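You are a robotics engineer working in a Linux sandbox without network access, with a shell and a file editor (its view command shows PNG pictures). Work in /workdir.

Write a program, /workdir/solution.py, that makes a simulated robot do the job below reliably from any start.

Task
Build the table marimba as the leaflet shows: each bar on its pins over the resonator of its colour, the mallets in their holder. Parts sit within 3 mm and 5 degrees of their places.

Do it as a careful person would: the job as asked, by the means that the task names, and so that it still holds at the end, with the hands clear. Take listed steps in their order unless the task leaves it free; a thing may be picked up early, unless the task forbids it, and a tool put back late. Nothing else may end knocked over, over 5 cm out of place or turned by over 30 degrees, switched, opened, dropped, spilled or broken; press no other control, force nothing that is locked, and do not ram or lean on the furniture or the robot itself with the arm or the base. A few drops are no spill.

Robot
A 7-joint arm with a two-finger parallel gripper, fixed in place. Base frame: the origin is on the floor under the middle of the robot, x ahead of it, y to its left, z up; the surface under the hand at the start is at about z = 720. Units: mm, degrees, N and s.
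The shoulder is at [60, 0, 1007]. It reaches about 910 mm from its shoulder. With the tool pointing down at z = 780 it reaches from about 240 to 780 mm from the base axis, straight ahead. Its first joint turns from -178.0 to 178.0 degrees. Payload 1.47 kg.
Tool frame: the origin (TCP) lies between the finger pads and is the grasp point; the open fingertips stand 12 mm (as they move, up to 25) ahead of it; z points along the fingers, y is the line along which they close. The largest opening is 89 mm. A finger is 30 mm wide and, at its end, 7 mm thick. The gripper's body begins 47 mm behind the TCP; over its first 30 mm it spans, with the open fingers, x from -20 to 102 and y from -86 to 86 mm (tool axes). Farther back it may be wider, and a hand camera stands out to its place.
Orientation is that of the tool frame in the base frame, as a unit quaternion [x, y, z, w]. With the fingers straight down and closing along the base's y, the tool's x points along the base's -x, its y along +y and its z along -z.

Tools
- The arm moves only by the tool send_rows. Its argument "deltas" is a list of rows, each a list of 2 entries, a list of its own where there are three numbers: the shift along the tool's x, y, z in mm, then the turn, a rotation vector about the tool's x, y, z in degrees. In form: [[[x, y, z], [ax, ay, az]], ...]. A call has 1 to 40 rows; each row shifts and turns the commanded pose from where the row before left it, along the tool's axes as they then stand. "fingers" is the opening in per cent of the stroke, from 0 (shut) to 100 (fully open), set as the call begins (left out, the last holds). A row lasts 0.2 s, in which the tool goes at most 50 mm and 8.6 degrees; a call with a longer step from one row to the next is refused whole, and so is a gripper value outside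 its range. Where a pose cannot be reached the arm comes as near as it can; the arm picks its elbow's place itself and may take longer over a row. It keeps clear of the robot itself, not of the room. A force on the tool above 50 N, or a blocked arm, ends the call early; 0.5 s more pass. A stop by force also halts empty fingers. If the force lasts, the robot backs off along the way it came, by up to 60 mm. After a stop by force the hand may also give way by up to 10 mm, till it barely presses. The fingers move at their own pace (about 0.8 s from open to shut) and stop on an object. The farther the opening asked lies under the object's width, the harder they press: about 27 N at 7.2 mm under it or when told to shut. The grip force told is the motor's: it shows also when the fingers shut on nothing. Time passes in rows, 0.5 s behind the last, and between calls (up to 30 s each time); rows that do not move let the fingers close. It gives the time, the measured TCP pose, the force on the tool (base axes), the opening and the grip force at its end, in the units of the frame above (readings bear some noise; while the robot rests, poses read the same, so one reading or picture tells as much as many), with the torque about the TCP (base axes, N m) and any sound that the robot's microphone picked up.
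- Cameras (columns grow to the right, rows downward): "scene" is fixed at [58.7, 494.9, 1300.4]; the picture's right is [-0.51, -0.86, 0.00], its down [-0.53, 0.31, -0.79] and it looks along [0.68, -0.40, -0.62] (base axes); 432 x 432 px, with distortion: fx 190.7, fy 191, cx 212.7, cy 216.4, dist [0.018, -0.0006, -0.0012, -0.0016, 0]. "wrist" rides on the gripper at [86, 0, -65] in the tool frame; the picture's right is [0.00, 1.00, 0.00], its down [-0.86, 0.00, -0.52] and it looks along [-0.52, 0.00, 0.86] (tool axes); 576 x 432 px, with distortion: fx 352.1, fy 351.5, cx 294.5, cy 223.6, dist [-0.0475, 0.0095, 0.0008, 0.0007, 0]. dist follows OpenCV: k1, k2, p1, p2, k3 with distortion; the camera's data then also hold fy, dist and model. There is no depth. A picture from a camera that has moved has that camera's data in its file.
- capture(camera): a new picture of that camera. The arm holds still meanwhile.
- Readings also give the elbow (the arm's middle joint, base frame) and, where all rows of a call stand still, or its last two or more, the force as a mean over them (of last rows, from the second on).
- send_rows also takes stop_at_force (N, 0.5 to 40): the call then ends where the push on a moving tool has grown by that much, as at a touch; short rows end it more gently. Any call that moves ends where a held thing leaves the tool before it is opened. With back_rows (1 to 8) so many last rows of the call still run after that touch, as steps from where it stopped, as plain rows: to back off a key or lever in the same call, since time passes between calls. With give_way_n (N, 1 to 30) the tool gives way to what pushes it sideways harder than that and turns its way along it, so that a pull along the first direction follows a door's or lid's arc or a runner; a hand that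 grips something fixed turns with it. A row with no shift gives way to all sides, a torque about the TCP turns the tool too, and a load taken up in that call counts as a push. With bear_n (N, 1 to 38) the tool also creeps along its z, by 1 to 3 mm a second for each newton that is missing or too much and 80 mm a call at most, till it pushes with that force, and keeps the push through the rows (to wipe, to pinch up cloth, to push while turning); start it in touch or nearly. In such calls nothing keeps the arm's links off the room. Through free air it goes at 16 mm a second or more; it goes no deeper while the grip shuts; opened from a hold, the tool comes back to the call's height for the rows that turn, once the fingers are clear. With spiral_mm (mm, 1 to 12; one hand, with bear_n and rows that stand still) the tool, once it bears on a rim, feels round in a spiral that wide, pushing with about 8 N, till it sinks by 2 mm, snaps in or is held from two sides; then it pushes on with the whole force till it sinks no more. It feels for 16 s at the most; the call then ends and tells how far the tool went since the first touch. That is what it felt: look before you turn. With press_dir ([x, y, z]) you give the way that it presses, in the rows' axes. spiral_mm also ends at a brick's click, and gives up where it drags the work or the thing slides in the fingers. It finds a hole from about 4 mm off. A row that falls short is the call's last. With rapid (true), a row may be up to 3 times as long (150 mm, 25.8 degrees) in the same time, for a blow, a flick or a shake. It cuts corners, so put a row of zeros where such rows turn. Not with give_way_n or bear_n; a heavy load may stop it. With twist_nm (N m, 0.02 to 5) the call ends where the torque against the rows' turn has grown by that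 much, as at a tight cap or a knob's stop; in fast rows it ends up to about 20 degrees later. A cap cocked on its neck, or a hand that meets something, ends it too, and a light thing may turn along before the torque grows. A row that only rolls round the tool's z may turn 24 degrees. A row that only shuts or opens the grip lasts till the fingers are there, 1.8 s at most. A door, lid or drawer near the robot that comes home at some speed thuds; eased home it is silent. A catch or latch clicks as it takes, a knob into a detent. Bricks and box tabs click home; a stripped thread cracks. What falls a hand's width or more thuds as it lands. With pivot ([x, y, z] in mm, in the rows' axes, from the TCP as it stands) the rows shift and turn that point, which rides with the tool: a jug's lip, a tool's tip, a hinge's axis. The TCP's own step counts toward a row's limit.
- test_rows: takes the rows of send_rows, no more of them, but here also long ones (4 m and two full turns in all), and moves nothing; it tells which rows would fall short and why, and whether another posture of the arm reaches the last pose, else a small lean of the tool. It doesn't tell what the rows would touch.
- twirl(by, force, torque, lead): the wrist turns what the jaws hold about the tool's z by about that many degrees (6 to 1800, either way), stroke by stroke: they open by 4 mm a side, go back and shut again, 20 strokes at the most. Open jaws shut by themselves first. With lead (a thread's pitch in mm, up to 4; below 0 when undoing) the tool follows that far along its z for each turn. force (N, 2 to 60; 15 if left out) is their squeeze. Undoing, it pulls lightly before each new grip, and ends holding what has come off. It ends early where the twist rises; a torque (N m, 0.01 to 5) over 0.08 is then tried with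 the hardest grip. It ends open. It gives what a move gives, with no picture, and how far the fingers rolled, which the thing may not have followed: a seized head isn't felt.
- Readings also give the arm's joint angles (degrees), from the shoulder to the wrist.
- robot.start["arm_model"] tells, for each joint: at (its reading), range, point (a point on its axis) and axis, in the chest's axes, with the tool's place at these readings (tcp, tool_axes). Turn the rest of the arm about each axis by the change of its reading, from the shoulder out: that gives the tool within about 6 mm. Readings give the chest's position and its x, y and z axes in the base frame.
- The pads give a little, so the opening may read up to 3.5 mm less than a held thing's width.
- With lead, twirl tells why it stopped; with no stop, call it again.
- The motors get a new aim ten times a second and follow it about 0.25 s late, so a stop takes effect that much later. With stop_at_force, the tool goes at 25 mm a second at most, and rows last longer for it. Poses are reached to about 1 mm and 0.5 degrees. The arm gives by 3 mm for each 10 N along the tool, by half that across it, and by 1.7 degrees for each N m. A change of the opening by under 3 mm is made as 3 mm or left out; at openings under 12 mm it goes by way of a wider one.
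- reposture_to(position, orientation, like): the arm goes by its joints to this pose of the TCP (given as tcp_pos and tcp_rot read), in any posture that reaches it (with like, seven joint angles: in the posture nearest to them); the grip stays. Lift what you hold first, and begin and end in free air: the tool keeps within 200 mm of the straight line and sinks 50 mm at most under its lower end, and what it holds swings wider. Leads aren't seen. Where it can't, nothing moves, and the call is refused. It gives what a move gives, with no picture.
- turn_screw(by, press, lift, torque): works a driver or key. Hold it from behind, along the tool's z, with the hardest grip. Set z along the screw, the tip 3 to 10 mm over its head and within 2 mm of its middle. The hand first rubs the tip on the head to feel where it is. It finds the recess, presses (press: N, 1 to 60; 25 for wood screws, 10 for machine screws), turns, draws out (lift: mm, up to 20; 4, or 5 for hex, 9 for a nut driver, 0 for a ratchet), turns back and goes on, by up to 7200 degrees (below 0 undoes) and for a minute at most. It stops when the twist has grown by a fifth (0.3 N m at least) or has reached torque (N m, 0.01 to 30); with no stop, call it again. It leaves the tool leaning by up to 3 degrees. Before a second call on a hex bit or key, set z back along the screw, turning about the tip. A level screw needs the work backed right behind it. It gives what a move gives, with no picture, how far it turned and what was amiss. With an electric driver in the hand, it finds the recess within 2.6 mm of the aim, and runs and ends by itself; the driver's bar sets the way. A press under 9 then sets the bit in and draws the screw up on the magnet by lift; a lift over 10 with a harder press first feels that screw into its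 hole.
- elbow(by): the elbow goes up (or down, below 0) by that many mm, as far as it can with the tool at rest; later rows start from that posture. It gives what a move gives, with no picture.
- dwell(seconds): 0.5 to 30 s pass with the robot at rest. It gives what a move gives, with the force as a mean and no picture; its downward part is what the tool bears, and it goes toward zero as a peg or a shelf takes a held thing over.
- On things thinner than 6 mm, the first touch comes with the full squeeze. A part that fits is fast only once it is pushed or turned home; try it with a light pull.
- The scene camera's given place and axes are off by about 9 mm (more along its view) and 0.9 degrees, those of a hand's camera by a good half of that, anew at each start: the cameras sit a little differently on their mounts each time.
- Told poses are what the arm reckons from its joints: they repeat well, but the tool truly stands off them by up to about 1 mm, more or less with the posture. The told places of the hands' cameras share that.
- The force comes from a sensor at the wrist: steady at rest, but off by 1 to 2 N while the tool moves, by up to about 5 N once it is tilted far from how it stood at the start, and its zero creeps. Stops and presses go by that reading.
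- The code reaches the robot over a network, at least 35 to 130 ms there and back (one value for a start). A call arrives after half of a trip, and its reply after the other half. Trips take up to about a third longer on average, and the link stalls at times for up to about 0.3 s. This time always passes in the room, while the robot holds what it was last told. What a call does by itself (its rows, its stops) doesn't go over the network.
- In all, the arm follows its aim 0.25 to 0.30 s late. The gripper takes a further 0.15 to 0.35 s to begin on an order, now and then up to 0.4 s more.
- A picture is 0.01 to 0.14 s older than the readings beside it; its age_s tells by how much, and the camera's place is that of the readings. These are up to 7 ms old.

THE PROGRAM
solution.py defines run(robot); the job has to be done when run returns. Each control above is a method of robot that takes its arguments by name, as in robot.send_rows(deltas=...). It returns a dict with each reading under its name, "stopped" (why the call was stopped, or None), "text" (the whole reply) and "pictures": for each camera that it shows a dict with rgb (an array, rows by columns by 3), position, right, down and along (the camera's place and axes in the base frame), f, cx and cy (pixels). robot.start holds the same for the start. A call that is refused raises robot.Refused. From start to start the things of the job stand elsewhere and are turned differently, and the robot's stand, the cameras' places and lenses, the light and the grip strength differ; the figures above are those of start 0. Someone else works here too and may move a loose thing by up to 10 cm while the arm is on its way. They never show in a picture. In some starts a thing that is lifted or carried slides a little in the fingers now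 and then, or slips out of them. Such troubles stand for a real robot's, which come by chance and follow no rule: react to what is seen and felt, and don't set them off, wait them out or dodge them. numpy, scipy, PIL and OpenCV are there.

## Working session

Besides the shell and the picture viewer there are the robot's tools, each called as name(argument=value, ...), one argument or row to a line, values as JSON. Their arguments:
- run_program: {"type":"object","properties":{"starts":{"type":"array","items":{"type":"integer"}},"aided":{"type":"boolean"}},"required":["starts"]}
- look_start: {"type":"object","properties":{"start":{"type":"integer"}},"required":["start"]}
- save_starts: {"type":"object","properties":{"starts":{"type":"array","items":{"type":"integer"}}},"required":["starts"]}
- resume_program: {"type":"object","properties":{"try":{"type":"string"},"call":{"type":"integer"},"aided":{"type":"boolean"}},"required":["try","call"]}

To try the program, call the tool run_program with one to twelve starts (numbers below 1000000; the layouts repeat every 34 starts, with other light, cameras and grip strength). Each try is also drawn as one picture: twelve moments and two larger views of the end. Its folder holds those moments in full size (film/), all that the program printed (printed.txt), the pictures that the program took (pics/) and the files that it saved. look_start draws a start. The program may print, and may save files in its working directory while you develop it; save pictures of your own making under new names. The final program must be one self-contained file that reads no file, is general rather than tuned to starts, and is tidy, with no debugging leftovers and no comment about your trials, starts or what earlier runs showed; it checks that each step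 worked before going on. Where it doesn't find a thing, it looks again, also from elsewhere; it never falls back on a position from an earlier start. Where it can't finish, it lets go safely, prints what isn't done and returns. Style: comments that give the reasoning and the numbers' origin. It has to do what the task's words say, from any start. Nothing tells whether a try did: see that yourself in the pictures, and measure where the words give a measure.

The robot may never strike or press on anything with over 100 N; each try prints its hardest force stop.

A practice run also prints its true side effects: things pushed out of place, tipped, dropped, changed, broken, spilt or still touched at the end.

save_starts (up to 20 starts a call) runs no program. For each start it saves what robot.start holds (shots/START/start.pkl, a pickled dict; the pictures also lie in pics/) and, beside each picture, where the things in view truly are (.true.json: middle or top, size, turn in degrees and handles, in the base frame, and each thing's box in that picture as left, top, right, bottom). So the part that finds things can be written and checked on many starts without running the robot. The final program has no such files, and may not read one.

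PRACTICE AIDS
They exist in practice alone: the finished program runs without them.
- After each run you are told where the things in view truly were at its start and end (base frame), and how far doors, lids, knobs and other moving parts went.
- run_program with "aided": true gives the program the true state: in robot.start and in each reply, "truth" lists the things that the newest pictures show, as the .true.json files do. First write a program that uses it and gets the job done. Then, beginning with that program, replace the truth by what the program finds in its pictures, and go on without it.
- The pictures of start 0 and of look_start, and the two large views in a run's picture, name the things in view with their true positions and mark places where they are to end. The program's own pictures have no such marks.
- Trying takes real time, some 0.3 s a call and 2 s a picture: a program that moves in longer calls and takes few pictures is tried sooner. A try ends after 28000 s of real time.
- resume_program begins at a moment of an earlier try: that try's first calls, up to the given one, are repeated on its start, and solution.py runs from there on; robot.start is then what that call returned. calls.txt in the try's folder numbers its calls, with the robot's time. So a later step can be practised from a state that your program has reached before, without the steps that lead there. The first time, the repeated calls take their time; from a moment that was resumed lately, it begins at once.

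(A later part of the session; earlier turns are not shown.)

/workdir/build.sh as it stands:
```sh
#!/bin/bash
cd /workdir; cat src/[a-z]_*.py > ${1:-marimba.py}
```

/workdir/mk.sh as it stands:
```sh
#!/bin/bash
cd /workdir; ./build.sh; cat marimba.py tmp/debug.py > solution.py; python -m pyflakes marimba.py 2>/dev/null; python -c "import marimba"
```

```bash
cd /workdir; export OMP_NUM_THREADS=1 OPENBLAS_NUM_THREADS=1; cat tmp/res.py; python tmp/res.py 047_start147 62; grep -v swing runs/047_start144/log.txt | grep -n -i -A25 "PANEL \[" | head -90
```

```text
"""res.py RUN PIC [extra.py]: solution.py that resumes just before that picture, with the Job's state of then."""
import sys,pickle,glob,os,re,numpy as np
run=glob.glob(f'/workdir/runs/{sys.argv[1]}*')[0];n=int(sys.argv[2]);start=re.search(r'start(\d+)',run).group(1)
calls=[l.split() for l in open(run+'/calls.txt') if l.strip() and l.split()[0].isdigit()]
caps=[int(c[0]) for c in calls if c[-1]=='capture']
st=pickle.load(open(f'{run}/p{n:03}.pkl','rb'));first=pickle.load(open(f'{run}/p010.pkl','rb'))
S=pickle.load(open(f'/workdir/shots/{int(start)%34}/start.pkl','rb'))
L=lambda a:None if a is None else np.asarray(a).tolist()
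state=dict(scene=L(S['pictures']['scene']['position']),model={k:L(v) if not isinstance(v,str) else v for k,v in S['arm_model'].items()},chest=L(S['chest position']),E=L(st['E']),frame=L(st['frame']),tray=L(first['frame']),leaflet=L(st['leaflet']),parts=[(a,L(b),c) for a,b,c in st['parts']],aim=L(st['aim']),mount=L(st['mount']),miss=L(st['miss']),ov=run)
os.system('/workdir/mk.sh')
open('/workdir/solution.py','a').write(f'''
_ST={state!r};_OV=False
_A=lambda a: None if a is None else np.array(a)
def _resumed(self):
    self.mount_error,self.frame,self.tray,self.leaflet=(_A(_ST[k]) for k in ("E","frame","tray","leaflet"))
    pool=list(self.parts)
    for name,at,done in _ST["parts"]:
        part=[p for p in pool if p.name==name][0];pool.remove(part);part.at,part.done=_A(at),done
    self.arm.aim=_A(_ST["aim"]);self.arm.mount=_A(_ST["mount"]);self.arm.miss=_A(_ST["miss"])
    for v in ((180,0,0),(0,180,0),(130,0,0),(0,130,0),(127,127,0),(127,-127,0))*4:
        self.arm.comparisons.append(np.c_[rot(v),X,Y,rot(v)@(self.arm.mount@inverse(MOUNT))[:3,3]+self.arm.miss])
    if _OV: self.overview=self.look_all_over()
Job.find_the_frame=_resumed
_loc=Job.locate
Job.locate=lambda s,pics,*a: pics and _loc(s,pics,*a)
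_laf=Job.look_at_frame;_inst=Job.install;_sts=Job.sits
def _inst2(s,part,*a):
    if not part.done: Job.look_at_frame=_laf;Job.sits=_sts
    return _inst(s,part,*a)
Job.install=_inst2;Job.look_at_frame=lambda s:[];Job.sits=lambda *a:True
_run9=run
def run(robot):
    robot.start["arm_model"]=_ST["model"];robot.start["chest position"]=_ST["chest"];robot.start["pictures"]=dict(scene=dict(position=_ST["scene"]))
    _run9(robot)
'''+(open(sys.argv[3]).read() if len(sys.argv)>3 else ''))
print(os.path.basename(run),'call',caps[n-1]-1)
047_start147 call 287
96:[315] PANEL [501.  59. 753.] cost 0.8 w6/20 tilt 10/10 drop 0 final True hold [ 4.35  0.   24.65]
97-[322]   pic 37 lag [ 0.08  0.05 -0.42 -0.12  0.16 -0.16] q [  4.   7.  10. 129. -15.  48. -66.]
98-[322]   approach: moved [ 0.48 -0.    0.    0.    0.01 -0.09]
99-[330]   took: width 6.0 26.1 F [0.3, 0.6, -0.5]
100-[335]   pic 38 lag [-0.66 -0.71 -0.34 -0.12  0.13 -0.15] q [ 11.  11.   1. 113. -12.  59. -72.]
101-[335]   held: change [ 1.36  0.03  7.73  0.01 -0.    0.03] edges 0.86 paint 1.00 n 25
102-[335]   ! line_up the panel has slid too far in the fingers
103-[335]   ! put the panel has slid too far in the fingers
104-[345]   lowered [-0.33 -0.57 -1.21  0.01  0.05 -0.27] F [-1.6, 0.7, 4.3] T [-0.31, 0.05, -0.03]
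105-[352]   pic 39 lag [-0.62 -0.21  0.09  0.03  0.03 -0.18] q [ 23.  -7.   1. 121. -18.  42. -28.]
106-[355]   pic 40 lag [-0.62 -0.59  0.15 -0.13  0.11  0.1 ] q [  -5.   -8.   -1.  122.   27.   62. -155.]
107-[360]   pic 41 lag [-0.57 -0.57  0.46 -0.02  0.02 -0.23] q [-17. -13.   2. 124.  12.  43.  41.]
108-[364]   pic 42 lag [-0.34 -1.3   0.17 -0.18  0.16  0.1 ] q [ 24.  -7.   0. 121. -18.  42. -28.]
109-[367]   pic 43 lag [-0.12 -0.35  0.22 -0.29  0.03  0.02] q [  -4.   -8.   -3.  122.   27.   62. -155.]
110-[372]   pic 44 lag [-0.09 -0.93 -0.07  0.02  0.13 -0.06] q [-17. -13.   2. 124.  12.  43.  41.]
111-[372]   located; missing []
112:[372] PANEL [524.  58. 753.] cost 0.9 w6/20 tilt 0/0 drop 0 final True hold [ 0.    0.   25.03]
113-[382]   pic 45 lag [-0.03 -1.03 -0.32 -0.27 -0.02  0.05] q [ -1.   9.   8. 127.  -2.  45.  99.]
114-[382]   approach: moved [ 0.16  0.03  0.    0.    0.   -0.05]
115-[389]   took: width 6.0 26.1 F [0.6, 0.2, -0.8]
116-[396]   pic 46 lag [ 0.21 -0.97 -0.34 -0.11 -0.04  0.24] q [  5.  10.   2. 115.  -0.  55. -83.]
117-[396]   held: change [-0.   -0.09  1.34 -0.02 -0.    0.08] edges 0.85 paint 1.00 n 22
118-[399]   start_in 4 0 [0. 0. 0. 0. 0. 0.] W [ 0.5   1.2   1.   -0.18  0.08  0.  ]
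119-[402]   RUBBED 10 2 [ 1.5 -0.   0.   0.   0.   0. ] W [-1.3   3.2   2.1  -0.28  0.13 -0.06]
120-[405]   lowered [-0.71  1.24 29.32 -0.57  0.07  0.02] F [-0.1, 3.2, 1.3] T [-0.1, 0.11, -0.06]
121-[405]   pic 47 lag [-0.88  0.75  0.49 -0.64  0.13  0.1 ] q [  6.  13.   2. 117.  -1.  50. -82.]
122-[405]   held: change [ 0.   -0.3   4.45 -0.05 -0.01  0.52] edges 0.78 paint 0.77 n 23
123-[410]   PRESS () {'give_way_n': 2} [559.95  64.99 874.7 ] F [-0.1, 0.7, 4.2]
124-[410]   pic 48 lag [ 0.22 -0.07  0.38 -0.17 -0.01  0.04] q [  6.  13.   2. 117.  -2.  50. -81.]
125-[410]   held: change [ 0.   -0.27  0.09 -0.04 -0.01  0.19] edges 0.85 paint 0.78 n 22
126-[410]   NOT IN [-0.92  1.15 28.52 -0.73 -0.1   0.02]
127-[414]   drew up 36 6.0 [559.25  65.79 908.5 ] F [0.5, 0.2, -0.4]
128-[414]   ! put the panel does not go in
129-[423]   lowered [-0.17 -0.65 -3.22  0.71 -0.02 -0.3 ] F [1.1, -1.0, 2.4] T [0.33, 0.11, -0.05]
130-[430]   pic 49 lag [ 0.25 -0.71 -0.13 -0.32  0.31 -0.02] q [ 23.  -7.   1. 121. -18.  42. -28.]
131-[433]   pic 50 lag [-0.05 -0.78  0.07 -0.1   0.15 -0.05] q [  -4.   -8.   -2.  122.   27.   62. -155.]
132-[438]   pic 51 lag [ 0.65 -0.43 -0.19 -0.06  0.27 -0.2 ] q [-16. -13.   2. 124.  12.  44.  42.]
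133-[441]   pic 52 lag [ 0.01 -0.64 -0.11 -0.28 -0.05 -0.24] q [ 22.  -7.   2. 121. -18.  42. -28.]
134-[444]   pic 53 lag [-0.2  -0.29 -0.23 -0.15 -0.05 -0.11] q [  -4.   -8.   -2.  122.   27.   62. -155.]
135-[449]   pic 54 lag [ 0.02 -0.05  0.01 -0.19 -0.05  0.17] q [-17. -13.   2. 124.  12.  43.  41.]
136-[449]   located; missing []
137:[449] PANEL [525.  77. 753.] cost 0.8 w6/20 tilt 0/0 drop 0 final True hold [ 0.    0.   25.03]
138-[460]   pic 55 lag [-0.19 -0.53  0.42 -0.29  0.1   0.11] q [  2.   9.   8. 126.  -2.  45. -80.]
139-[460]   approach: moved [ 0.77  0.01  0.   -0.    0.01 -0.07]
140-[467]   took: width 6.0 25.9 F [0.4, 0.2, -0.3]
141-[471]   pic 56 lag [-0.19 -0.71  0.03 -0.23 -0.07  0.03] q [  7.   9.   1. 115.  -0.  55. -82.]
142-[471]   held: change [ 0.   -0.07  0.9  -0.01  0.    0.01] edges 0.85 paint 1.00 n 22
143-[474]   start_in 4 0 [0. 0. 0. 0. 0. 0.] W [-0.2  -0.1  -0.3  -0.04  0.09 -0.01]
144-[476]   start_in 10 0 [0. 0. 0. 0. 0. 0.] W [ 0.2   0.3  -0.1  -0.04  0.03  0.01]
145-[480]   lowered [ 0.44  0.48 -1.44 -0.24 -0.09 -0.09] F [-1.2, 0.0, 3.7] T [-0.07, 0.12, 0.02]
146-[480]   pic 57 lag [ 0.51  0.27  2.69 -0.31 -0.07  0.03] q [  6.  15.   1. 119.  -1.  46. -82.]
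147-[480]   held: change [ 0.   -0.07  0.35 -0.01 -0.    0.06] edges 0.85 paint 1.00 n 22
148-[484]   pic 58 lag [ 0.63  0.11  0.91 -0.26 -0.13  0.02] q [  6.  10.   1. 115.  -0.  56. -82.]
149-[484]   sits panel 1 edges 0.88 n 29 [ 0.59  0.01 -0.   -0.    0.   -0.1 ]
150-[488]   pic 59 lag [ 0.26 -0.19  0.83 -0.2   0.17  0.18] q [ 23.  -7.   1. 121. -18.  42. -28.]
151-[491]   pic 60 lag [ 0.48  0.05  0.16 -0.1   0.02 -0.04] q [  -1.   -8.   -5.  122.   27.   62. -155.]
152-[496]   pic 61 lag [ 0.69 -0.09  0.11 -0.13 -0.09  0.05] q [-17. -13.   2. 124.  12.  43.  41.]
153-[496]   sits panel 3 edges 0.98 n 204 [ 0.63  0.03 -0.03 -0.04 -0.02  0.01]
154-[496] RAIL [415.  59. 736.] cost 2.6 w14/28 tilt 10/10 drop 0 final True hold [11.55  0.   25.2 ]
155-[504]   pic 62 lag [-0.29 -0.17  0.19 -0.16 -0.14 -0.14] q [ 16.  -5.   2. 146. -14.  42. -61.]
156-[504]   approach: moved [ 0.19  0.09 -0.   -0.01 -0.   -0.02]
157-[511]   took: width 14.0 26.8 F [-0.2, 0.5, -0.6]
158-[516]   pic 63 lag [-0.29 -0.18  0.33 -0.16 -0.05 -0.06] q [ 11.  32.  -1.  83. -10.  68. -72.]
159-[516]   held: change [ 0.37  0.18 -0.33  0.09 -0.08  0.02] edges 0.93 paint 0.20 n 113
160-[519]   start_in 4 0 [0. 0. 0. 0. 0. 0.] W [ 0.3   0.4  -0.1  -0.06  0.04  0.02]
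161-[521]   lowered [ 0.4   0.58  0.13 -0.06  0.03 -0.1 ] F [0.1, 0.5, 0.9] T [-0.08, 0.05, 0.0]
162-[524]   pic 64 lag [-0.3   0.26 -0.07 -0.21  0.04 -0.08] q [ 11.  30.  -0.  78. -10.  74. -73.]
```

resume_program(
  try="047_start147",
  call=287,
)

```text
start 147: the program ran to its end; ended at 736 s after 151 calls; force stops 0; side effects: none; picture: runs/048_start147/film.png
truly, at the start (base frame, mm): red resonator middle [540.0, 260.0, 781.0], turned -90.0 degrees; red marimba bar middle [393.0, -350.0, 742.0], turned -90.0 degrees; orange resonator middle [591.0, -342.0, 777.0], turned -57.0 degrees; orange marimba bar middle [277.0, 305.0, 730.0], turned 177.0 degrees; yellow resonator middle [587.0, 461.0, 734.0], turned 168.0 degrees; yellow marimba bar middle [433.0, 176.0, 740.0], turned -92.0 degrees; green resonator middle [611.0, -281.0, 769.0], turned -162.0 degrees; green marimba bar middle [393.0, -295.0, 742.0], turned -90.0 degrees; teal resonator middle [617.0, 220.0, 765.0], turned 172.0 degrees; teal marimba bar middle [454.0, 396.0, 739.0], turned 56.0 degrees; blue resonator middle [591.0, -437.0, 761.0], turned 71.0 degrees; blue marimba bar middle [377.0, -433.0, 740.0], turned 39.0 degrees; purple resonator middle [624.0, 375.0, 757.0], turned 111.0 degrees; purple marimba bar middle [367.0, 264.0, 740.0], turned 36.0 degrees; inlaid front panel middle [401.0, -40.0, 753.0], turned -90.0 degrees; pin rail middle [357.0, -40.0, 745.0], turned -90.0 degrees
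truly, at the end (base frame, mm): red marimba bar middle [526.0, 100.0, 870.0], turned -90.0 degrees; orange marimba bar middle [526.0, 55.0, 870.0], turned 90.0 degrees; yellow marimba bar middle [524.0, 10.0, 870.0], turned 90.0 degrees; green resonator middle [525.0, -35.0, 817.0], turned -90.0 degrees; green marimba bar middle [526.0, -35.0, 870.0], turned -90.0 degrees; teal resonator middle [525.0, -81.0, 821.0], turned 0.0 degrees; teal marimba bar middle [525.0, -80.0, 870.0], turned 90.0 degrees; blue resonator middle [525.0, -126.0, 825.0], turned -90.0 degrees; blue marimba bar middle [526.0, -125.0, 870.0], turned 90.0 degrees; purple resonator middle [525.0, -171.0, 829.0], turned 0.0 degrees; purple marimba bar middle [525.0, -170.0, 870.0], turned 90.0 degrees; inlaid front panel middle [459.0, -35.0, 820.0], turned -90.0 degrees; pin rail middle [485.0, -36.0, 866.0], turned -87.0 degrees; marimba mallet middle [500.0, -230.0, 857.0], turned 30.0 degrees; pin rail middle [565.0, -36.0, 866.0], turned 87.0 degrees; marimba mallet middle [551.0, -231.0, 857.0], turned -91.0 degrees
The marimba is built.
```

```bash
cd /workdir; grep -v swing runs/048_start147/log.txt | head -12; ./mk.sh; rm -rf tmp/src_048; cp -r src tmp/src_048
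```

```text
[499]   pic 1 lag [-0.22  0.21  0.13  0.1   0.05  0.15] q [ 16. -33.  -0. 144. -12.  43. -41.]
[502]   pic 2 lag [ 0.01 -0.66  0.14  0.03  0.01  0.17] q [  18.  -28.  -36.  134.   10.   67. -156.]
[506]   pic 3 lag [-0.04  0.14  0.21 -0.08 -0.22 -0.1 ] q [-31. -23.  -2. 132.  19.  50.  20.]
[506]   sits orange bar 3 edges 0.97 n 311 [ 0.92  0.33  0.03 -0.    0.03  0.16]
[506] YELLOW BAR [432. 176. 740.] cost 5.5 w28/42 tilt 21/0 drop 0 final True hold [-58.96   0.    26.14]
[514]   pic 4 lag [-0.23  0.    0.19 -0.09 -0.01  0.15] q [ 11. -14.   6. 158.  39.  35. 166.]
[514]   approach: moved [ 0.47 -0.9   0.53  0.01  0.62  0.08]
[521]   took: width 28.1 28.3 F [-0.3, 0.1, 0.1]
[528]   pic 5 lag [-0.28 -0.05  0.05 -0.02 -0.   -0.07] q [  0.  12.   1. 108.  -0.  59.   1.]
[528]   held: change [ 0.03  0.08 -0.14  0.02 -0.27  0.01] edges 0.83 paint 0.99 n 55
[533]   lowered [ 0.43 -0.01  1.2   0.02  0.27 -0.03] F [-0.1, 0.5, 0.4] T [-0.09, -0.01, -0.02]
[536]   pic 6 lag [ 0.28 -0.15 -0.48  0.    0.07 -0.09] q [  0.  10.   1. 104.  -0.  65.   1.]
```

run_program(
  starts=[148,149,151,152,153,154,155,156,157,158,159,160],
)

```text
start 148: the program ran to its end; ended at 743 s after 444 calls; force stops 0; side effects: none; picture: runs/049_start148/film.png
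truly, at the start (base frame, mm): red resonator middle [668.0, 240.0, 743.0], turned 23.0 degrees; red marimba bar middle [443.0, -350.0, 742.0], turned -90.0 degrees; orange resonator middle [590.0, -295.0, 777.0], turned -90.0 degrees; orange marimba bar middle [443.0, 205.0, 742.0], turned -90.0 degrees; yellow resonator middle [642.0, 388.0, 773.0], turned 23.0 degrees; yellow marimba bar middle [457.0, 436.0, 726.0], turned 94.0 degrees; green resonator middle [641.0, -336.0, 769.0], turned 113.0 degrees; green marimba bar middle [443.0, -295.0, 742.0], turned -90.0 degrees; teal resonator middle [590.0, 205.0, 765.0], turned -90.0 degrees; teal marimba bar middle [371.0, 342.0, 739.0], turned 79.0 degrees; blue resonator middle [655.0, -400.0, 761.0], turned 82.0 degrees; blue marimba bar middle [443.0, -405.0, 742.0], turned -90.0 degrees; purple resonator middle [590.0, 315.0, 757.0], turned -90.0 degrees; purple marimba bar middle [443.0, 260.0, 742.0], turned -90.0 degrees; inlaid front panel middle [451.0, -40.0, 753.0], turned -90.0 degrees; pin rail middle [407.0, -40.0, 745.0], turned -90.0 degrees
truly, at the end (base frame, mm): red resonator middle [575.0, 99.0, 805.0], turned 0.0 degrees; red marimba bar middle [575.0, 100.0, 870.0], turned -90.0 degrees; orange marimba bar middle [575.0, 54.0, 870.0], turned -90.0 degrees; yellow resonator middle [575.0, 10.0, 813.0], turned 90.0 degrees; yellow marimba bar middle [575.0, 10.0, 870.0], turned 90.0 degrees; green resonator middle [575.0, -35.0, 817.0], turned 90.0 degrees; green marimba bar middle [576.0, -35.0, 870.0], turned -90.0 degrees; teal resonator middle [575.0, -81.0, 821.0], turned 90.0 degrees; teal marimba bar middle [576.0, -80.0, 870.0], turned 90.0 degrees; blue resonator middle [575.0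, -125.0, 825.0], turned 90.0 degrees; blue marimba bar middle [575.0, -126.0, 870.0], turned -90.0 degrees; purple resonator middle [575.0, -170.0, 829.0], turned -180.0 degrees; purple marimba bar middle [576.0, -170.0, 870.0], turned -90.0 degrees; inlaid front panel middle [509.0, -34.0, 820.0], turned -90.0 degrees; pin rail middle [615.0, -36.0, 866.0], turned 87.0 degrees; marimba mallet middle [601.0, -234.0, 857.0], turned -63.0 degrees
yellow bar: the fingers met something on their way to the yellow bar
The marimba is built.

start 149: the program ran to its end; ended at 800 s after 482 calls; force stops 0; side effects: none; picture: runs/049_start149/film.png
truly, at the start (base frame, mm): red resonator middle [673.0, 253.0, 742.0], turned 117.0 degrees; red marimba bar middle [443.0, -350.0, 742.0], turned -90.0 degrees; orange resonator middle [656.0, -400.0, 777.0], turned -70.0 degrees; orange marimba bar middle [443.0, 205.0, 742.0], turned -90.0 degrees; yellow resonator middle [590.0, 370.0, 773.0], turned -90.0 degrees; yellow marimba bar middle [443.0, 315.0, 742.0], turned -90.0 degrees; green resonator middle [500.0, -400.0, 769.0], turned -83.0 degrees; green marimba bar middle [443.0, -295.0, 742.0], turned -90.0 degrees; teal resonator middle [654.0, 193.0, 765.0], turned -67.0 degrees; teal marimba bar middle [460.0, 418.0, 737.0], turned -144.0 degrees; blue resonator middle [590.0, -350.0, 761.0], turned -90.0 degrees; blue marimba bar middle [355.0, -407.0, 736.0], turned -99.0 degrees; purple resonator middle [643.0, 371.0, 757.0], turned -112.0 degrees; purple marimba bar middle [443.0, 260.0, 742.0], turned -90.0 degrees; inlaid front panel middle [451.0, -40.0, 753.0], turned -90.0 degrees; pin rail middle [407.0, -40.0, 745.0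], turned -90.0 degrees
truly, at the end (base frame, mm): red resonator middle [575.0, 100.0, 805.0], turned 0.0 degrees; red marimba bar middle [575.0, 100.0, 870.0], turned -90.0 degrees; orange marimba bar middle [575.0, 55.0, 870.0], turned -90.0 degrees; yellow marimba bar middle [575.0, 10.0, 870.0], turned -90.0 degrees; green resonator middle [575.0, -36.0, 817.0], turned 90.0 degrees; green marimba bar middle [575.0, -35.0, 870.0], turned -90.0 degrees; teal resonator middle [575.0, -80.0, 821.0], turned 180.0 degrees; teal marimba bar middle [574.0, -80.0, 870.0], turned 90.0 degrees; blue resonator middle [575.0, -125.0, 825.0], turned -180.0 degrees; blue marimba bar middle [576.0, -125.0, 870.0], turned -90.0 degrees; purple resonator middle [575.0, -170.0, 829.0], turned 90.0 degrees; purple marimba bar middle [575.0, -171.0, 870.0], turned -90.0 degrees; inlaid front panel middle [509.0, -35.0, 820.0], turned -90.0 degrees; pin rail middle [615.0, -35.0, 866.0], turned 87.0 degrees; marimba mallet middle [551.0, -234.0, 857.0], turned 16.0 degrees; pin rail middle [535.0, -36.0, 866.0], turned -87.0 degrees
red resonator: the red resonator slipped out of the fingers
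The marimba is built.

start 151: the program ran to its end; ended at 693 s after 405 calls; force stops 0; side effects: none; picture: runs/049_start151/film.png
truly, at the start (base frame, mm): red resonator middle [540.0, 260.0, 781.0], turned -90.0 degrees; red marimba bar middle [393.0, -350.0, 742.0], turned -90.0 degrees; orange resonator middle [611.0, -297.0, 777.0], turned -179.0 degrees; orange marimba bar middle [416.0, 178.0, 741.0], turned -89.0 degrees; yellow resonator middle [539.0, 416.0, 764.0], turned -92.0 degrees; yellow marimba bar middle [393.0, 315.0, 742.0], turned -90.0 degrees; green resonator middle [469.0, -412.0, 769.0], turned 162.0 degrees; green marimba bar middle [393.0, -295.0, 742.0], turned -90.0 degrees; teal resonator middle [584.0, 193.0, 765.0], turned 33.0 degrees; teal marimba bar middle [376.0, 420.0, 733.0], turned -144.0 degrees; blue resonator middle [616.0, -355.0, 761.0], turned -161.0 degrees; blue marimba bar middle [345.0, -410.0, 742.0], turned 82.0 degrees; purple resonator middle [605.0, 353.0, 757.0], turned 133.0 degrees; purple marimba bar middle [332.0, 261.0, 740.0], turned 101.0 degrees; inlaid front panel middle [401.0, -40.0, 753.0], turned -90.0 degrees; pin rail middle [357.0, -40.0, 745.0], turned -90.0 degrees
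truly, at the end (base frame, mm): red resonator middle [526.0, 99.0, 805.0], turned 0.0 degrees; red marimba bar middle [525.0, 100.0, 870.0], turned -90.0 degrees; orange marimba bar middle [526.0, 55.0, 870.0], turned 90.0 degrees; yellow resonator middle [526.0, 10.0, 813.0], turned -90.0 degrees; yellow marimba bar middle [526.0, 10.0, 870.0], turned -90.0 degrees; green resonator middle [525.0, -35.0, 817.0], turned -90.0 degrees; green marimba bar middle [526.0, -35.0, 870.0], turned -90.0 degrees; teal resonator middle [526.0, -80.0, 821.0], turned -90.0 degrees; teal marimba bar middle [526.0, -80.0, 870.0], turned 90.0 degrees; blue resonator middle [525.0, -125.0, 825.0], turned -180.0 degrees; blue marimba bar middle [526.0, -125.0, 870.0], turned 90.0 degrees; purple resonator middle [526.0, -170.0, 829.0], turned 0.0 degrees; purple marimba bar middle [526.0, -170.0, 870.0], turned 90.0 degrees; inlaid front panel middle [459.0, -35.0, 820.0], turned -90.0 degrees; pin rail middle [565.0, -35.0, 866.0], turned 87.0 degrees; marimba mallet middle [500.0, -230.0, 857.0], turned 33.0 degrees
The marimba is built.

start 152: the program ran to its end; ended at 1330 s after 701 calls; force stops 0; side effects: none; picture: runs/049_start152/film.png
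truly, at the start (base frame, mm): red resonator middle [584.0, 198.0, 742.0], turned -129.0 degrees; red marimba bar middle [343.0, -350.0, 742.0], turned -90.0 degrees; orange resonator middle [546.0, -349.0, 777.0], turned -177.0 degrees; orange marimba bar middle [343.0, 205.0, 742.0], turned -90.0 degrees; yellow resonator middle [490.0, 370.0, 773.0], turned -90.0 degrees; yellow marimba bar middle [343.0, 315.0, 742.0], turned -90.0 degrees; green resonator middle [556.0, -427.0, 769.0], turned -119.0 degrees; green marimba bar middle [343.0, -295.0, 742.0], turned -90.0 degrees; teal resonator middle [490.0, 205.0, 765.0], turned -90.0 degrees; teal marimba bar middle [264.0, 412.0, 736.0], turned 48.0 degrees; blue resonator middle [436.0, -414.0, 761.0], turned 81.0 degrees; blue marimba bar middle [343.0, -405.0, 742.0], turned -90.0 degrees; purple resonator middle [555.0, 398.0, 757.0], turned -143.0 degrees; purple marimba bar middle [343.0, 260.0, 742.0], turned -90.0 degrees; inlaid front panel middle [351.0, -40.0, 753.0], turned -90.0 degrees; pin rail middle [307.0, -40.0, 745.0], turned -90.0 degrees
truly, at the end (base frame, mm): red resonator middle [474.0, 99.0, 805.0], turned 0.0 degrees; red marimba bar middle [475.0, 100.0, 870.0], turned -90.0 degrees; orange marimba bar middle [475.0, 55.0, 870.0], turned -90.0 degrees; yellow resonator middle [475.0, 9.0, 813.0], turned 0.0 degrees; yellow marimba bar middle [475.0, 10.0, 870.0], turned -90.0 degrees; green resonator middle [475.0, -36.0, 817.0], turned -90.0 degrees; green marimba bar middle [475.0, -36.0, 870.0], turned -90.0 degrees; teal resonator middle [475.0, -81.0, 821.0], turned 90.0 degrees; teal marimba bar middle [475.0, -80.0, 870.0], turned -90.0 degrees; blue resonator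 middle [475.0, -126.0, 825.0], turned 90.0 degrees; blue marimba bar middle [475.0, -126.0, 870.0], turned -90.0 degrees; purple resonator middle [475.0, -170.0, 829.0], turned 90.0 degrees; purple marimba bar middle [475.0, -171.0, 870.0], turned -90.0 degrees; inlaid front panel middle [409.0, -35.0, 820.0], turned 90.0 degrees; pin rail middle [435.0, -35.0, 866.0], turned -86.0 degrees; marimba mallet middle [450.0, -230.0, 857.0], turned 46.0 degrees
panel: the panel slipped out of the fingers
rail: the rail slipped out of the fingers
rail: the hand finds no room to take the rail
rail: the rail is not to be seen
rail: it has left its place
teal bar: the fingers did not close on the teal bar as they should
The marimba is built.

start 153: the program ran to its end; ended at 728 s after 445 calls; force stops 0; side effects: none; picture: runs/049_start153/film.png
truly, at the start (base frame, mm): red resonator middle [656.0, 327.0, 743.0], turned 164.0 degrees; red marimba bar middle [443.0, -300.0, 742.0], turned -90.0 degrees; orange resonator middle [644.0, -303.0, 777.0], turned 83.0 degrees; orange marimba bar middle [443.0, 255.0, 742.0], turned -90.0 degrees; yellow resonator middle [590.0, 420.0, 773.0], turned -90.0 degrees; yellow marimba bar middle [443.0, 365.0, 742.0], turned -90.0 degrees; green resonator middle [536.0, -365.0, 769.0], turned 61.0 degrees; green marimba bar middle [443.0, -245.0, 742.0], turned -90.0 degrees; teal resonator middle [715.0, 247.0, 737.0], turned 87.0 degrees; teal marimba bar middle [411.0, 487.0, 732.0], turned -150.0 degrees; blue resonator middle [658.0, -247.0, 761.0], turned -140.0 degrees; blue marimba bar middle [407.0, -391.0, 740.0], turned -118.0 degrees; purple resonator middle [639.0, 446.0, 757.0],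 turned -21.0 degrees; purple marimba bar middle [494.0, 318.0, 742.0], turned -96.0 degrees; inlaid front panel middle [451.0, 10.0, 753.0], turned -90.0 degrees; pin rail middle [407.0, 10.0, 745.0], turned -90.0 degrees
truly, at the end (base frame, mm): red resonator middle [576.0, 150.0, 805.0], turned 0.0 degrees; red marimba bar middle [575.0, 150.0, 870.0], turned -90.0 degrees; orange marimba bar middle [575.0, 105.0, 870.0], turned -90.0 degrees; yellow marimba bar middle [576.0, 61.0, 870.0], turned -90.0 degrees; green resonator middle [575.0, 14.0, 817.0], turned -90.0 degrees; green marimba bar middle [576.0, 15.0, 870.0], turned -90.0 degrees; teal resonator middle [575.0, -30.0, 821.0], turned 180.0 degrees; teal marimba bar middle [575.0, -29.0, 870.0], turned 90.0 degrees; blue resonator middle [576.0, -75.0, 825.0], turned -90.0 degrees; blue marimba bar middle [576.0, -76.0, 870.0], turned -90.0 degrees; purple resonator middle [575.0, -120.0, 829.0], turned 180.0 degrees; purple marimba bar middle [575.0, -120.0, 870.0], turned -90.0 degrees; inlaid front panel middle [509.0, 15.0, 820.0], turned -90.0 degrees; pin rail middle [616.0, 15.0, 866.0], turned -93.0 degrees; marimba mallet middle [602.0, -181.0, 857.0], turned -90.0 degrees; pin rail middle [535.0, 15.0, 866.0], turned -87.0 degrees
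The marimba is built.

start 154: the program ran to its end; ended at 856 s after 496 calls; force stops 0; side effects: none; picture: runs/049_start154/film.png
truly, at the start (base frame, mm): red resonator middle [590.0, 210.0, 781.0], turned -90.0 degrees; red marimba bar middle [443.0, -400.0, 742.0], turned -90.0 degrees; orange resonator middle [640.0, -331.0, 777.0], turned -5.0 degrees; orange marimba bar middle [443.0, 155.0, 742.0], turned -90.0 degrees; yellow resonator middle [656.0, 403.0, 734.0], turned -115.0 degrees; yellow marimba bar middle [443.0, 265.0, 742.0], turned -90.0 degrees; green resonator middle [658.0, -396.0, 769.0], turned 150.0 degrees; green marimba bar middle [443.0, -345.0, 742.0], turned -90.0 degrees; teal resonator middle [666.0, 156.0, 765.0], turned -97.0 degrees; teal marimba bar middle [492.0, 371.0, 736.0], turned 134.0 degrees; blue resonator middle [655.0, -462.0, 761.0], turned 36.0 degrees; blue marimba bar middle [415.0, -488.0, 741.0], turned -133.0 degrees; purple resonator middle [678.0, 327.0, 757.0], turned -81.0 degrees; purple marimba bar middle [443.0, 210.0, 742.0], turned -90.0 degrees; inlaid front panel middle [451.0, -90.0, 753.0], turned -90.0 degrees; pin rail middle [407.0, -90.0, 745.0], turned -90.0 degrees
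truly, at the end (base frame, mm): red marimba bar middle [576.0, 50.0, 870.0], turned -90.0 degrees; orange marimba bar middle [575.0, 6.0, 870.0], turned -90.0 degrees; yellow marimba bar middle [576.0, -39.0, 870.0], turned -90.0 degrees; green resonator middle [575.0, -85.0, 817.0], turned -180.0 degrees; green marimba bar middle [576.0, -84.0, 870.0], turned -90.0 degrees; teal resonator middle [575.0, -130.0, 821.0], turned 90.0 degrees; teal marimba bar middle [576.0, -130.0, 870.0], turned 90.0 degrees; blue resonator middle [575.0, -175.0, 825.0], turned 0.0 degrees; blue marimba bar middle [576.0, -175.0, 870.0], turned -90.0 degrees; purple resonator middle [575.0, -220.0, 829.0], turned -180.0 degrees; purple marimba bar middle [575.0, -220.0, 870.0], turned -90.0 degrees; inlaid front panel middle [509.0, -85.0, 820.0], turned -90.0 degrees; pin rail middle [615.0, -84.0, 866.0], turned 87.0 degrees; marimba mallet middle [550.0, -284.0, 857.0], turned -90.0 degrees; pin rail middle [535.0, -85.0, 866.0], turned -87.0 degrees; marimba mallet middle [601.0, -281.0, 857.0], turned -90.0 degrees
mallet: the hand finds no room to take the mallet
mallet: the hand finds no room to take the mallet
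The marimba is built.

start 155: the program ran to its end; ended at 788 s after 461 calls; force stops 0; side effects: none; picture: runs/049_start155/film.png
truly, at the start (base frame, mm): red resonator middle [640.0, 205.0, 741.0], turned 135.0 degrees; red marimba bar middle [393.0, -350.0, 742.0], turned -90.0 degrees; orange resonator middle [540.0, -295.0, 777.0], turned -90.0 degrees; orange marimba bar middle [380.0, 192.0, 742.0], turned 104.0 degrees; yellow resonator middle [540.0, 370.0, 773.0], turned -90.0 degrees; yellow marimba bar middle [341.0, 376.0, 741.0], turned -98.0 degrees; green resonator middle [603.0, -327.0, 769.0], turned 68.0 degrees; green marimba bar middle [393.0, -295.0, 742.0], turned -90.0 degrees; teal resonator middle [540.0, 205.0, 765.0], turned -90.0 degrees; teal marimba bar middle [518.0, 445.0, 726.0], turned -100.0 degrees; blue resonator middle [540.0, -350.0, 761.0], turned -90.0 degrees; blue marimba bar middle [393.0, -405.0, 742.0], turned -90.0 degrees; purple resonator middle [598.0, 375.0, 757.0], turned -111.0 degrees; purple marimba bar middle [387.0, 281.0, 742.0], turned 116.0 degrees; inlaid front panel middle [401.0, -40.0, 753.0], turned -90.0 degrees; pin rail middle [357.0, -40.0, 745.0], turned -90.0 degrees
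truly, at the end (base frame, mm): red resonator middle [525.0, 100.0, 805.0], turned 0.0 degrees; red marimba bar middle [526.0, 100.0, 870.0], turned -90.0 degrees; orange resonator middle [526.0, 55.0, 809.0], turned 0.0 degrees; orange marimba bar middle [526.0, 55.0, 870.0], turned 90.0 degrees; yellow marimba bar middle [526.0, 9.0, 870.0], turned -90.0 degrees; green resonator middle [525.0, -35.0, 817.0], turned 0.0 degrees; green marimba bar middle [526.0, -35.0, 870.0], turned -90.0 degrees; teal resonator middle [525.0, -80.0, 821.0], turned 90.0 degrees; teal marimba bar middle [525.0, -80.0, 870.0], turned -90.0 degrees; blue resonator middle [525.0, -125.0, 825.0], turned 180.0 degrees; blue marimba bar middle [526.0, -125.0, 870.0], turned -90.0 degrees; purple resonator middle [525.0, -170.0, 829.0], turned -90.0 degrees; purple marimba bar middle [526.0, -170.0, 870.0], turned 90.0 degrees; inlaid front panel middle [459.0, -35.0, 820.0], turned -90.0 degrees; pin rail middle [486.0, -35.0, 866.0], turned -87.0 degrees; marimba mallet middle [500.0, -230.0, 857.0], turned 28.0 degrees
purple resonator: the fingers did not close on the purple resonator as they should
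The marimba is built.

start 156: the program ran to its end; ended at 675 s after 409 calls; force stops 0; side effects: none; picture: runs/049_start156/film.png
truly, at the start (base frame, mm): red resonator middle [640.0, 310.0, 781.0], turned -90.0 degrees; red marimba bar middle [493.0, -300.0, 742.0], turned -90.0 degrees; orange resonator middle [640.0, -245.0, 777.0], turned -90.0 degrees; orange marimba bar middle [516.0, 245.0, 742.0], turned -80.0 degrees; yellow resonator middle [698.0, 438.0, 773.0], turned -164.0 degrees; yellow marimba bar middle [509.0, 327.0, 742.0], turned -84.0 degrees; green resonator middle [677.0, -365.0, 769.0], turned 1.0 degrees; green marimba bar middle [493.0, -245.0, 742.0], turned -90.0 degrees; teal resonator middle [700.0, 288.0, 765.0], turned 177.0 degrees; teal marimba bar middle [478.0, 472.0, 736.0], turned 155.0 degrees; blue resonator middle [693.0, -286.0, 761.0], turned 133.0 degrees; blue marimba bar middle [527.0, -348.0, 742.0], turned 89.0 degrees; purple resonator middle [640.0, 365.0, 757.0], turned -90.0 degrees; purple marimba bar middle [378.0, 331.0, 726.0], turned -179.0 degrees; inlaid front panel middle [501.0, 10.0, 753.0], turned -90.0 degrees; pin rail middle [457.0, 10.0, 745.0], turned -90.0 degrees
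truly, at the end (base frame, mm): red resonator middle [625.0, 150.0, 805.0], turned 0.0 degrees; red marimba bar middle [626.0, 150.0, 870.0], turned -90.0 degrees; orange marimba bar middle [625.0, 105.0, 870.0], turned -90.0 degrees; yellow marimba bar middle [625.0, 60.0, 870.0], turned -90.0 degrees; green resonator middle [624.0, 15.0, 817.0], turned 180.0 degrees; green marimba bar middle [625.0, 16.0, 870.0], turned -90.0 degrees; teal resonator middle [625.0, -30.0, 821.0], turned 90.0 degrees; teal marimba bar middle [625.0, -30.0, 870.0], turned 90.0 degrees; blue resonator middle [625.0, -75.0, 825.0], turned 90.0 degrees; blue marimba bar middle [625.0, -75.0, 870.0], turned 90.0 degrees; purple resonator middle [625.0, -120.0, 829.0], turned 180.0 degrees; purple marimba bar middle [625.0, -120.0, 870.0], turned 90.0 degrees; inlaid front panel middle [558.0, 15.0, 820.0], turned -90.0 degrees; pin rail middle [665.0, 15.0, 866.0], turned -94.0 degrees; marimba mallet middle [601.0, -180.0, 857.0], turned -32.0 degrees; pin rail middle [585.0, 15.0, 866.0], turned 93.0 degrees
The marimba is built.

start 157: the program ran to its end; ended at 835 s after 485 calls; force stops 0; side effects: none; picture: runs/049_start157/film.png
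truly, at the start (base frame, mm): red resonator middle [490.0, 360.0, 781.0], turned -90.0 degrees; red marimba bar middle [343.0, -250.0, 742.0], turned -90.0 degrees; orange resonator middle [538.0, -183.0, 777.0], turned -155.0 degrees; orange marimba bar middle [343.0, 305.0, 742.0], turned -90.0 degrees; yellow resonator middle [553.0, 574.0, 734.0], turned -76.0 degrees; yellow marimba bar middle [343.0, 415.0, 742.0], turned -90.0 degrees; green resonator middle [545.0, -256.0, 769.0], turned -9.0 degrees; green marimba bar middle [343.0, -195.0, 742.0], turned -90.0 degrees; teal resonator middle [545.0, 322.0, 765.0], turned -70.0 degrees; teal marimba bar middle [338.0, 530.0, 735.0], turned -144.0 degrees; blue resonator middle [490.0, -250.0, 761.0], turned -90.0 degrees; blue marimba bar middle [343.0, -305.0, 742.0], turned -90.0 degrees; purple resonator middle [568.0, 449.0, 757.0], turned -171.0 degrees; purple marimba bar middle [343.0, 360.0, 742.0], turned -90.0 degrees; inlaid front panel middle [351.0, 60.0, 753.0], turned -90.0 degrees; pin rail middle [307.0, 60.0, 745.0], turned -90.0 degrees
truly, at the end (base frame, mm): red resonator middle [475.0, 200.0, 805.0], turned 0.0 degrees; red marimba bar middle [475.0, 200.0, 870.0], turned 90.0 degrees; orange resonator middle [476.0, 155.0, 809.0], turned 0.0 degrees; orange marimba bar middle [475.0, 155.0, 870.0], turned -90.0 degrees; yellow resonator middle [475.0, 110.0, 813.0], turned 89.0 degrees; yellow marimba bar middle [475.0, 110.0, 870.0], turned -90.0 degrees; green resonator middle [476.0, 65.0, 817.0], turned 90.0 degrees; green marimba bar middle [476.0, 66.0, 870.0], turned -90.0 degrees; teal resonator middle [476.0, 20.0, 821.0], turned 0.0 degrees; teal marimba bar middle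 [476.0, 20.0, 870.0], turned 90.0 degrees; blue resonator middle [475.0, -25.0, 825.0], turned -180.0 degrees; blue marimba bar middle [475.0, -25.0, 870.0], turned -90.0 degrees; purple resonator middle [475.0, -71.0, 829.0], turned 90.0 degrees; purple marimba bar middle [475.0, -71.0, 870.0], turned -90.0 degrees; inlaid front panel middle [410.0, 65.0, 820.0], turned -90.0 degrees; pin rail middle [515.0, 65.0, 866.0], turned -94.0 degrees
green resonator: the green resonator slipped out of the fingers
panel: the panel has slid too far in the fingers
red bar: the red bar slipped out of the fingers
The marimba is built.

start 158: the program ran to its end; ended at 745 s after 438 calls; force stops 0; side effects: none; picture: runs/049_start158/film.png
truly, at the start (base frame, mm): red resonator middle [615.0, 207.0, 743.0], turned -52.0 degrees; red marimba bar middle [393.0, -350.0, 742.0], turned -90.0 degrees; orange resonator middle [617.0, -373.0, 777.0], turned 105.0 degrees; orange marimba bar middle [393.0, 205.0, 742.0], turned -90.0 degrees; yellow resonator middle [540.0, 370.0, 773.0], turned -90.0 degrees; yellow marimba bar middle [393.0, 315.0, 742.0], turned -90.0 degrees; green resonator middle [540.0, -405.0, 769.0], turned -90.0 degrees; green marimba bar middle [393.0, -295.0, 742.0], turned -90.0 degrees; teal resonator middle [540.0, 205.0, 765.0], turned -90.0 degrees; teal marimba bar middle [366.0, 424.0, 732.0], turned 71.0 degrees; blue resonator middle [601.0, -313.0, 761.0], turned 35.0 degrees; blue marimba bar middle [393.0, -405.0, 742.0], turned -90.0 degrees; purple resonator middle [599.0, 368.0, 757.0], turned -66.0 degrees; purple marimba bar middle [393.0, 260.0, 742.0], turned -90.0 degrees; inlaid front panel middle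 [401.0, -40.0, 753.0], turned -90.0 degrees; pin rail middle [357.0, -40.0, 745.0], turned -90.0 degrees
truly, at the end (base frame, mm): red resonator middle [525.0, 100.0, 805.0], turned 0.0 degrees; red marimba bar middle [525.0, 101.0, 870.0], turned -90.0 degrees; orange marimba bar middle [525.0, 56.0, 870.0], turned -90.0 degrees; yellow marimba bar middle [525.0, 11.0, 870.0], turned -90.0 degrees; green resonator middle [525.0, -34.0, 817.0], turned -90.0 degrees; green marimba bar middle [526.0, -34.0, 870.0], turned -90.0 degrees; teal resonator middle [525.0, -80.0, 821.0], turned 90.0 degrees; teal marimba bar middle [525.0, -80.0, 870.0], turned 90.0 degrees; blue resonator middle [525.0, -124.0, 825.0], turned 0.0 degrees; blue marimba bar middle [526.0, -125.0, 870.0], turned -90.0 degrees; purple resonator middle [525.0, -169.0, 829.0], turned 180.0 degrees; purple marimba bar middle [525.0, -169.0, 870.0], turned -90.0 degrees; inlaid front panel middle [459.0, -34.0, 820.0], turned -90.0 degrees; pin rail middle [565.0, -35.0, 866.0], turned 86.0 degrees; marimba mallet middle [551.0, -230.0, 857.0], turned -61.0 degrees; pin rail middle [485.0, -34.0, 866.0], turned -87.0 degrees
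purple bar: the purple bar slipped out of the fingers
The marimba is built.

start 159: the program ran to its end; ended at 900 s after 542 calls; force stops 0; side effects: none; picture: runs/049_start159/film.png
truly, at the start (base frame, mm): red resonator middle [633.0, 314.0, 743.0], turned 9.0 degrees; red marimba bar middle [443.0, -300.0, 742.0], turned -90.0 degrees; orange resonator middle [654.0, -318.0, 777.0], turned 59.0 degrees; orange marimba bar middle [443.0, 255.0, 742.0], turned -90.0 degrees; yellow resonator middle [590.0, 420.0, 773.0], turned -90.0 degrees; yellow marimba bar middle [443.0, 365.0, 742.0], turned -90.0 degrees; green resonator middle [590.0, -355.0, 769.0], turned -90.0 degrees; green marimba bar middle [478.0, -251.0, 742.0], turned -95.0 degrees; teal resonator middle [632.0, 239.0, 765.0], turned -13.0 degrees; teal marimba bar middle [434.0, 459.0, 737.0], turned 124.0 degrees; blue resonator middle [638.0, -368.0, 761.0], turned -90.0 degrees; blue marimba bar middle [443.0, -355.0, 742.0], turned -90.0 degrees; purple resonator middle [669.0, 521.0, 734.0], turned -109.0 degrees; purple marimba bar middle [443.0, 310.0, 742.0], turned -90.0 degrees; inlaid front panel middle [451.0, 10.0, 753.0], turned -90.0 degrees; pin rail middle [407.0, 10.0, 745.0], turned -90.0 degrees
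truly, at the end (base frame, mm): red marimba bar middle [577.0, 150.0, 870.0], turned -90.0 degrees; orange marimba bar middle [576.0, 105.0, 870.0], turned -90.0 degrees; yellow resonator middle [576.0, 60.0, 813.0], turned 0.0 degrees; yellow marimba bar middle [575.0, 60.0, 870.0], turned -90.0 degrees; green resonator middle [575.0, 14.0, 817.0], turned 90.0 degrees; green marimba bar middle [575.0, 15.0, 870.0], turned -90.0 degrees; teal resonator middle [575.0, -31.0, 821.0], turned 0.0 degrees; teal marimba bar middle [575.0, -31.0, 870.0], turned 90.0 degrees; blue resonator middle [575.0, -75.0, 825.0], turned -180.0 degrees; blue marimba bar middle [576.0, -75.0, 870.0], turned -90.0 degrees; purple resonator middle [575.0, -120.0, 829.0], turned -91.0 degrees; purple marimba bar middle [576.0, -120.0, 870.0], turned -90.0 degrees; inlaid front panel middle [510.0, 14.0, 820.0], turned -90.0 degrees; pin rail middle [536.0, 14.0, 866.0], turned 94.0 degrees; marimba mallet middle [601.0, -180.0, 857.0], turned -32.0 degrees; pin rail middle [616.0, 15.0, 866.0], turned 87.0 degrees
teal resonator: the fingers slipped onto a thinner piece of the teal resonator
red resonator: the fingers met something on their way to the red resonator
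rail: the rail slipped out of the fingers
teal bar: the teal bar slipped out of the fingers
The marimba is built.

start 160: the program ran to its end; ended at 769 s after 463 calls; force stops 0; side effects: none; picture: runs/049_start160/film.png
truly, at the start (base frame, mm): red resonator middle [712.0, 272.0, 743.0], turned -175.0 degrees; red marimba bar middle [479.0, -351.0, 742.0], turned 99.0 degrees; orange resonator middle [640.0, -295.0, 777.0], turned -90.0 degrees; orange marimba bar middle [444.0, 218.0, 742.0], turned 60.0 degrees; yellow resonator middle [732.0, 376.0, 773.0], turned -68.0 degrees; yellow marimba bar middle [493.0, 315.0, 742.0], turned -90.0 degrees; green resonator middle [599.0, -354.0, 769.0], turned 149.0 degrees; green marimba bar middle [493.0, -295.0, 742.0], turned -90.0 degrees; teal resonator middle [725.0, 194.0, 765.0], turned 107.0 degrees; teal marimba bar middle [435.0, 445.0, 726.0], turned 119.0 degrees; blue marimba bar middle [461.0, -425.0, 741.0], turned 81.0 degrees; purple resonator middle [640.0, 315.0, 757.0], turned -90.0 degrees; purple marimba bar middle [609.0, 429.0, 726.0], turned 83.0 degrees; inlaid front panel middle [501.0, -40.0, 753.0], turned -90.0 degrees; pin rail middle [457.0, -40.0, 745.0], turned -90.0 degrees; marimba mallet middle [640.0, -465.0, 808.0], turned -90.0 degrees
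truly, at the end (base frame, mm): red resonator middle [625.0, 100.0, 805.0], turned 0.0 degrees; red marimba bar middle [625.0, 100.0, 870.0], turned 90.0 degrees; orange resonator middle [626.0, 55.0, 809.0], turned 0.0 degrees; orange marimba bar middle [625.0, 55.0, 870.0], turned 90.0 degrees; yellow resonator middle [625.0, 11.0, 813.0], turned 0.0 degrees; yellow marimba bar middle [625.0, 10.0, 870.0], turned -90.0 degrees; green resonator middle [625.0, -35.0, 817.0], turned 90.0 degrees; green marimba bar middle [626.0, -35.0, 870.0], turned -90.0 degrees; teal resonator middle [625.0, -80.0, 821.0], turned 0.0 degrees; teal marimba bar middle [625.0, -80.0, 870.0], turned 90.0 degrees; blue resonator middle [626.0, -124.0, 825.0], turned 90.0 degrees; blue marimba bar middle [625.0, -125.0, 870.0], turned -90.0 degrees; purple resonator middle [625.0, -170.0, 829.0], turned -180.0 degrees; purple marimba bar middle [625.0, -170.0, 870.0], turned 90.0 degrees; inlaid front panel middle [559.0, -35.0, 820.0], turned -90.0 degrees; pin rail middle [585.0, -35.0, 866.0], turned -87.0 degrees
teal bar: the fingers met something on their way to the teal bar
The marimba is built.
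```

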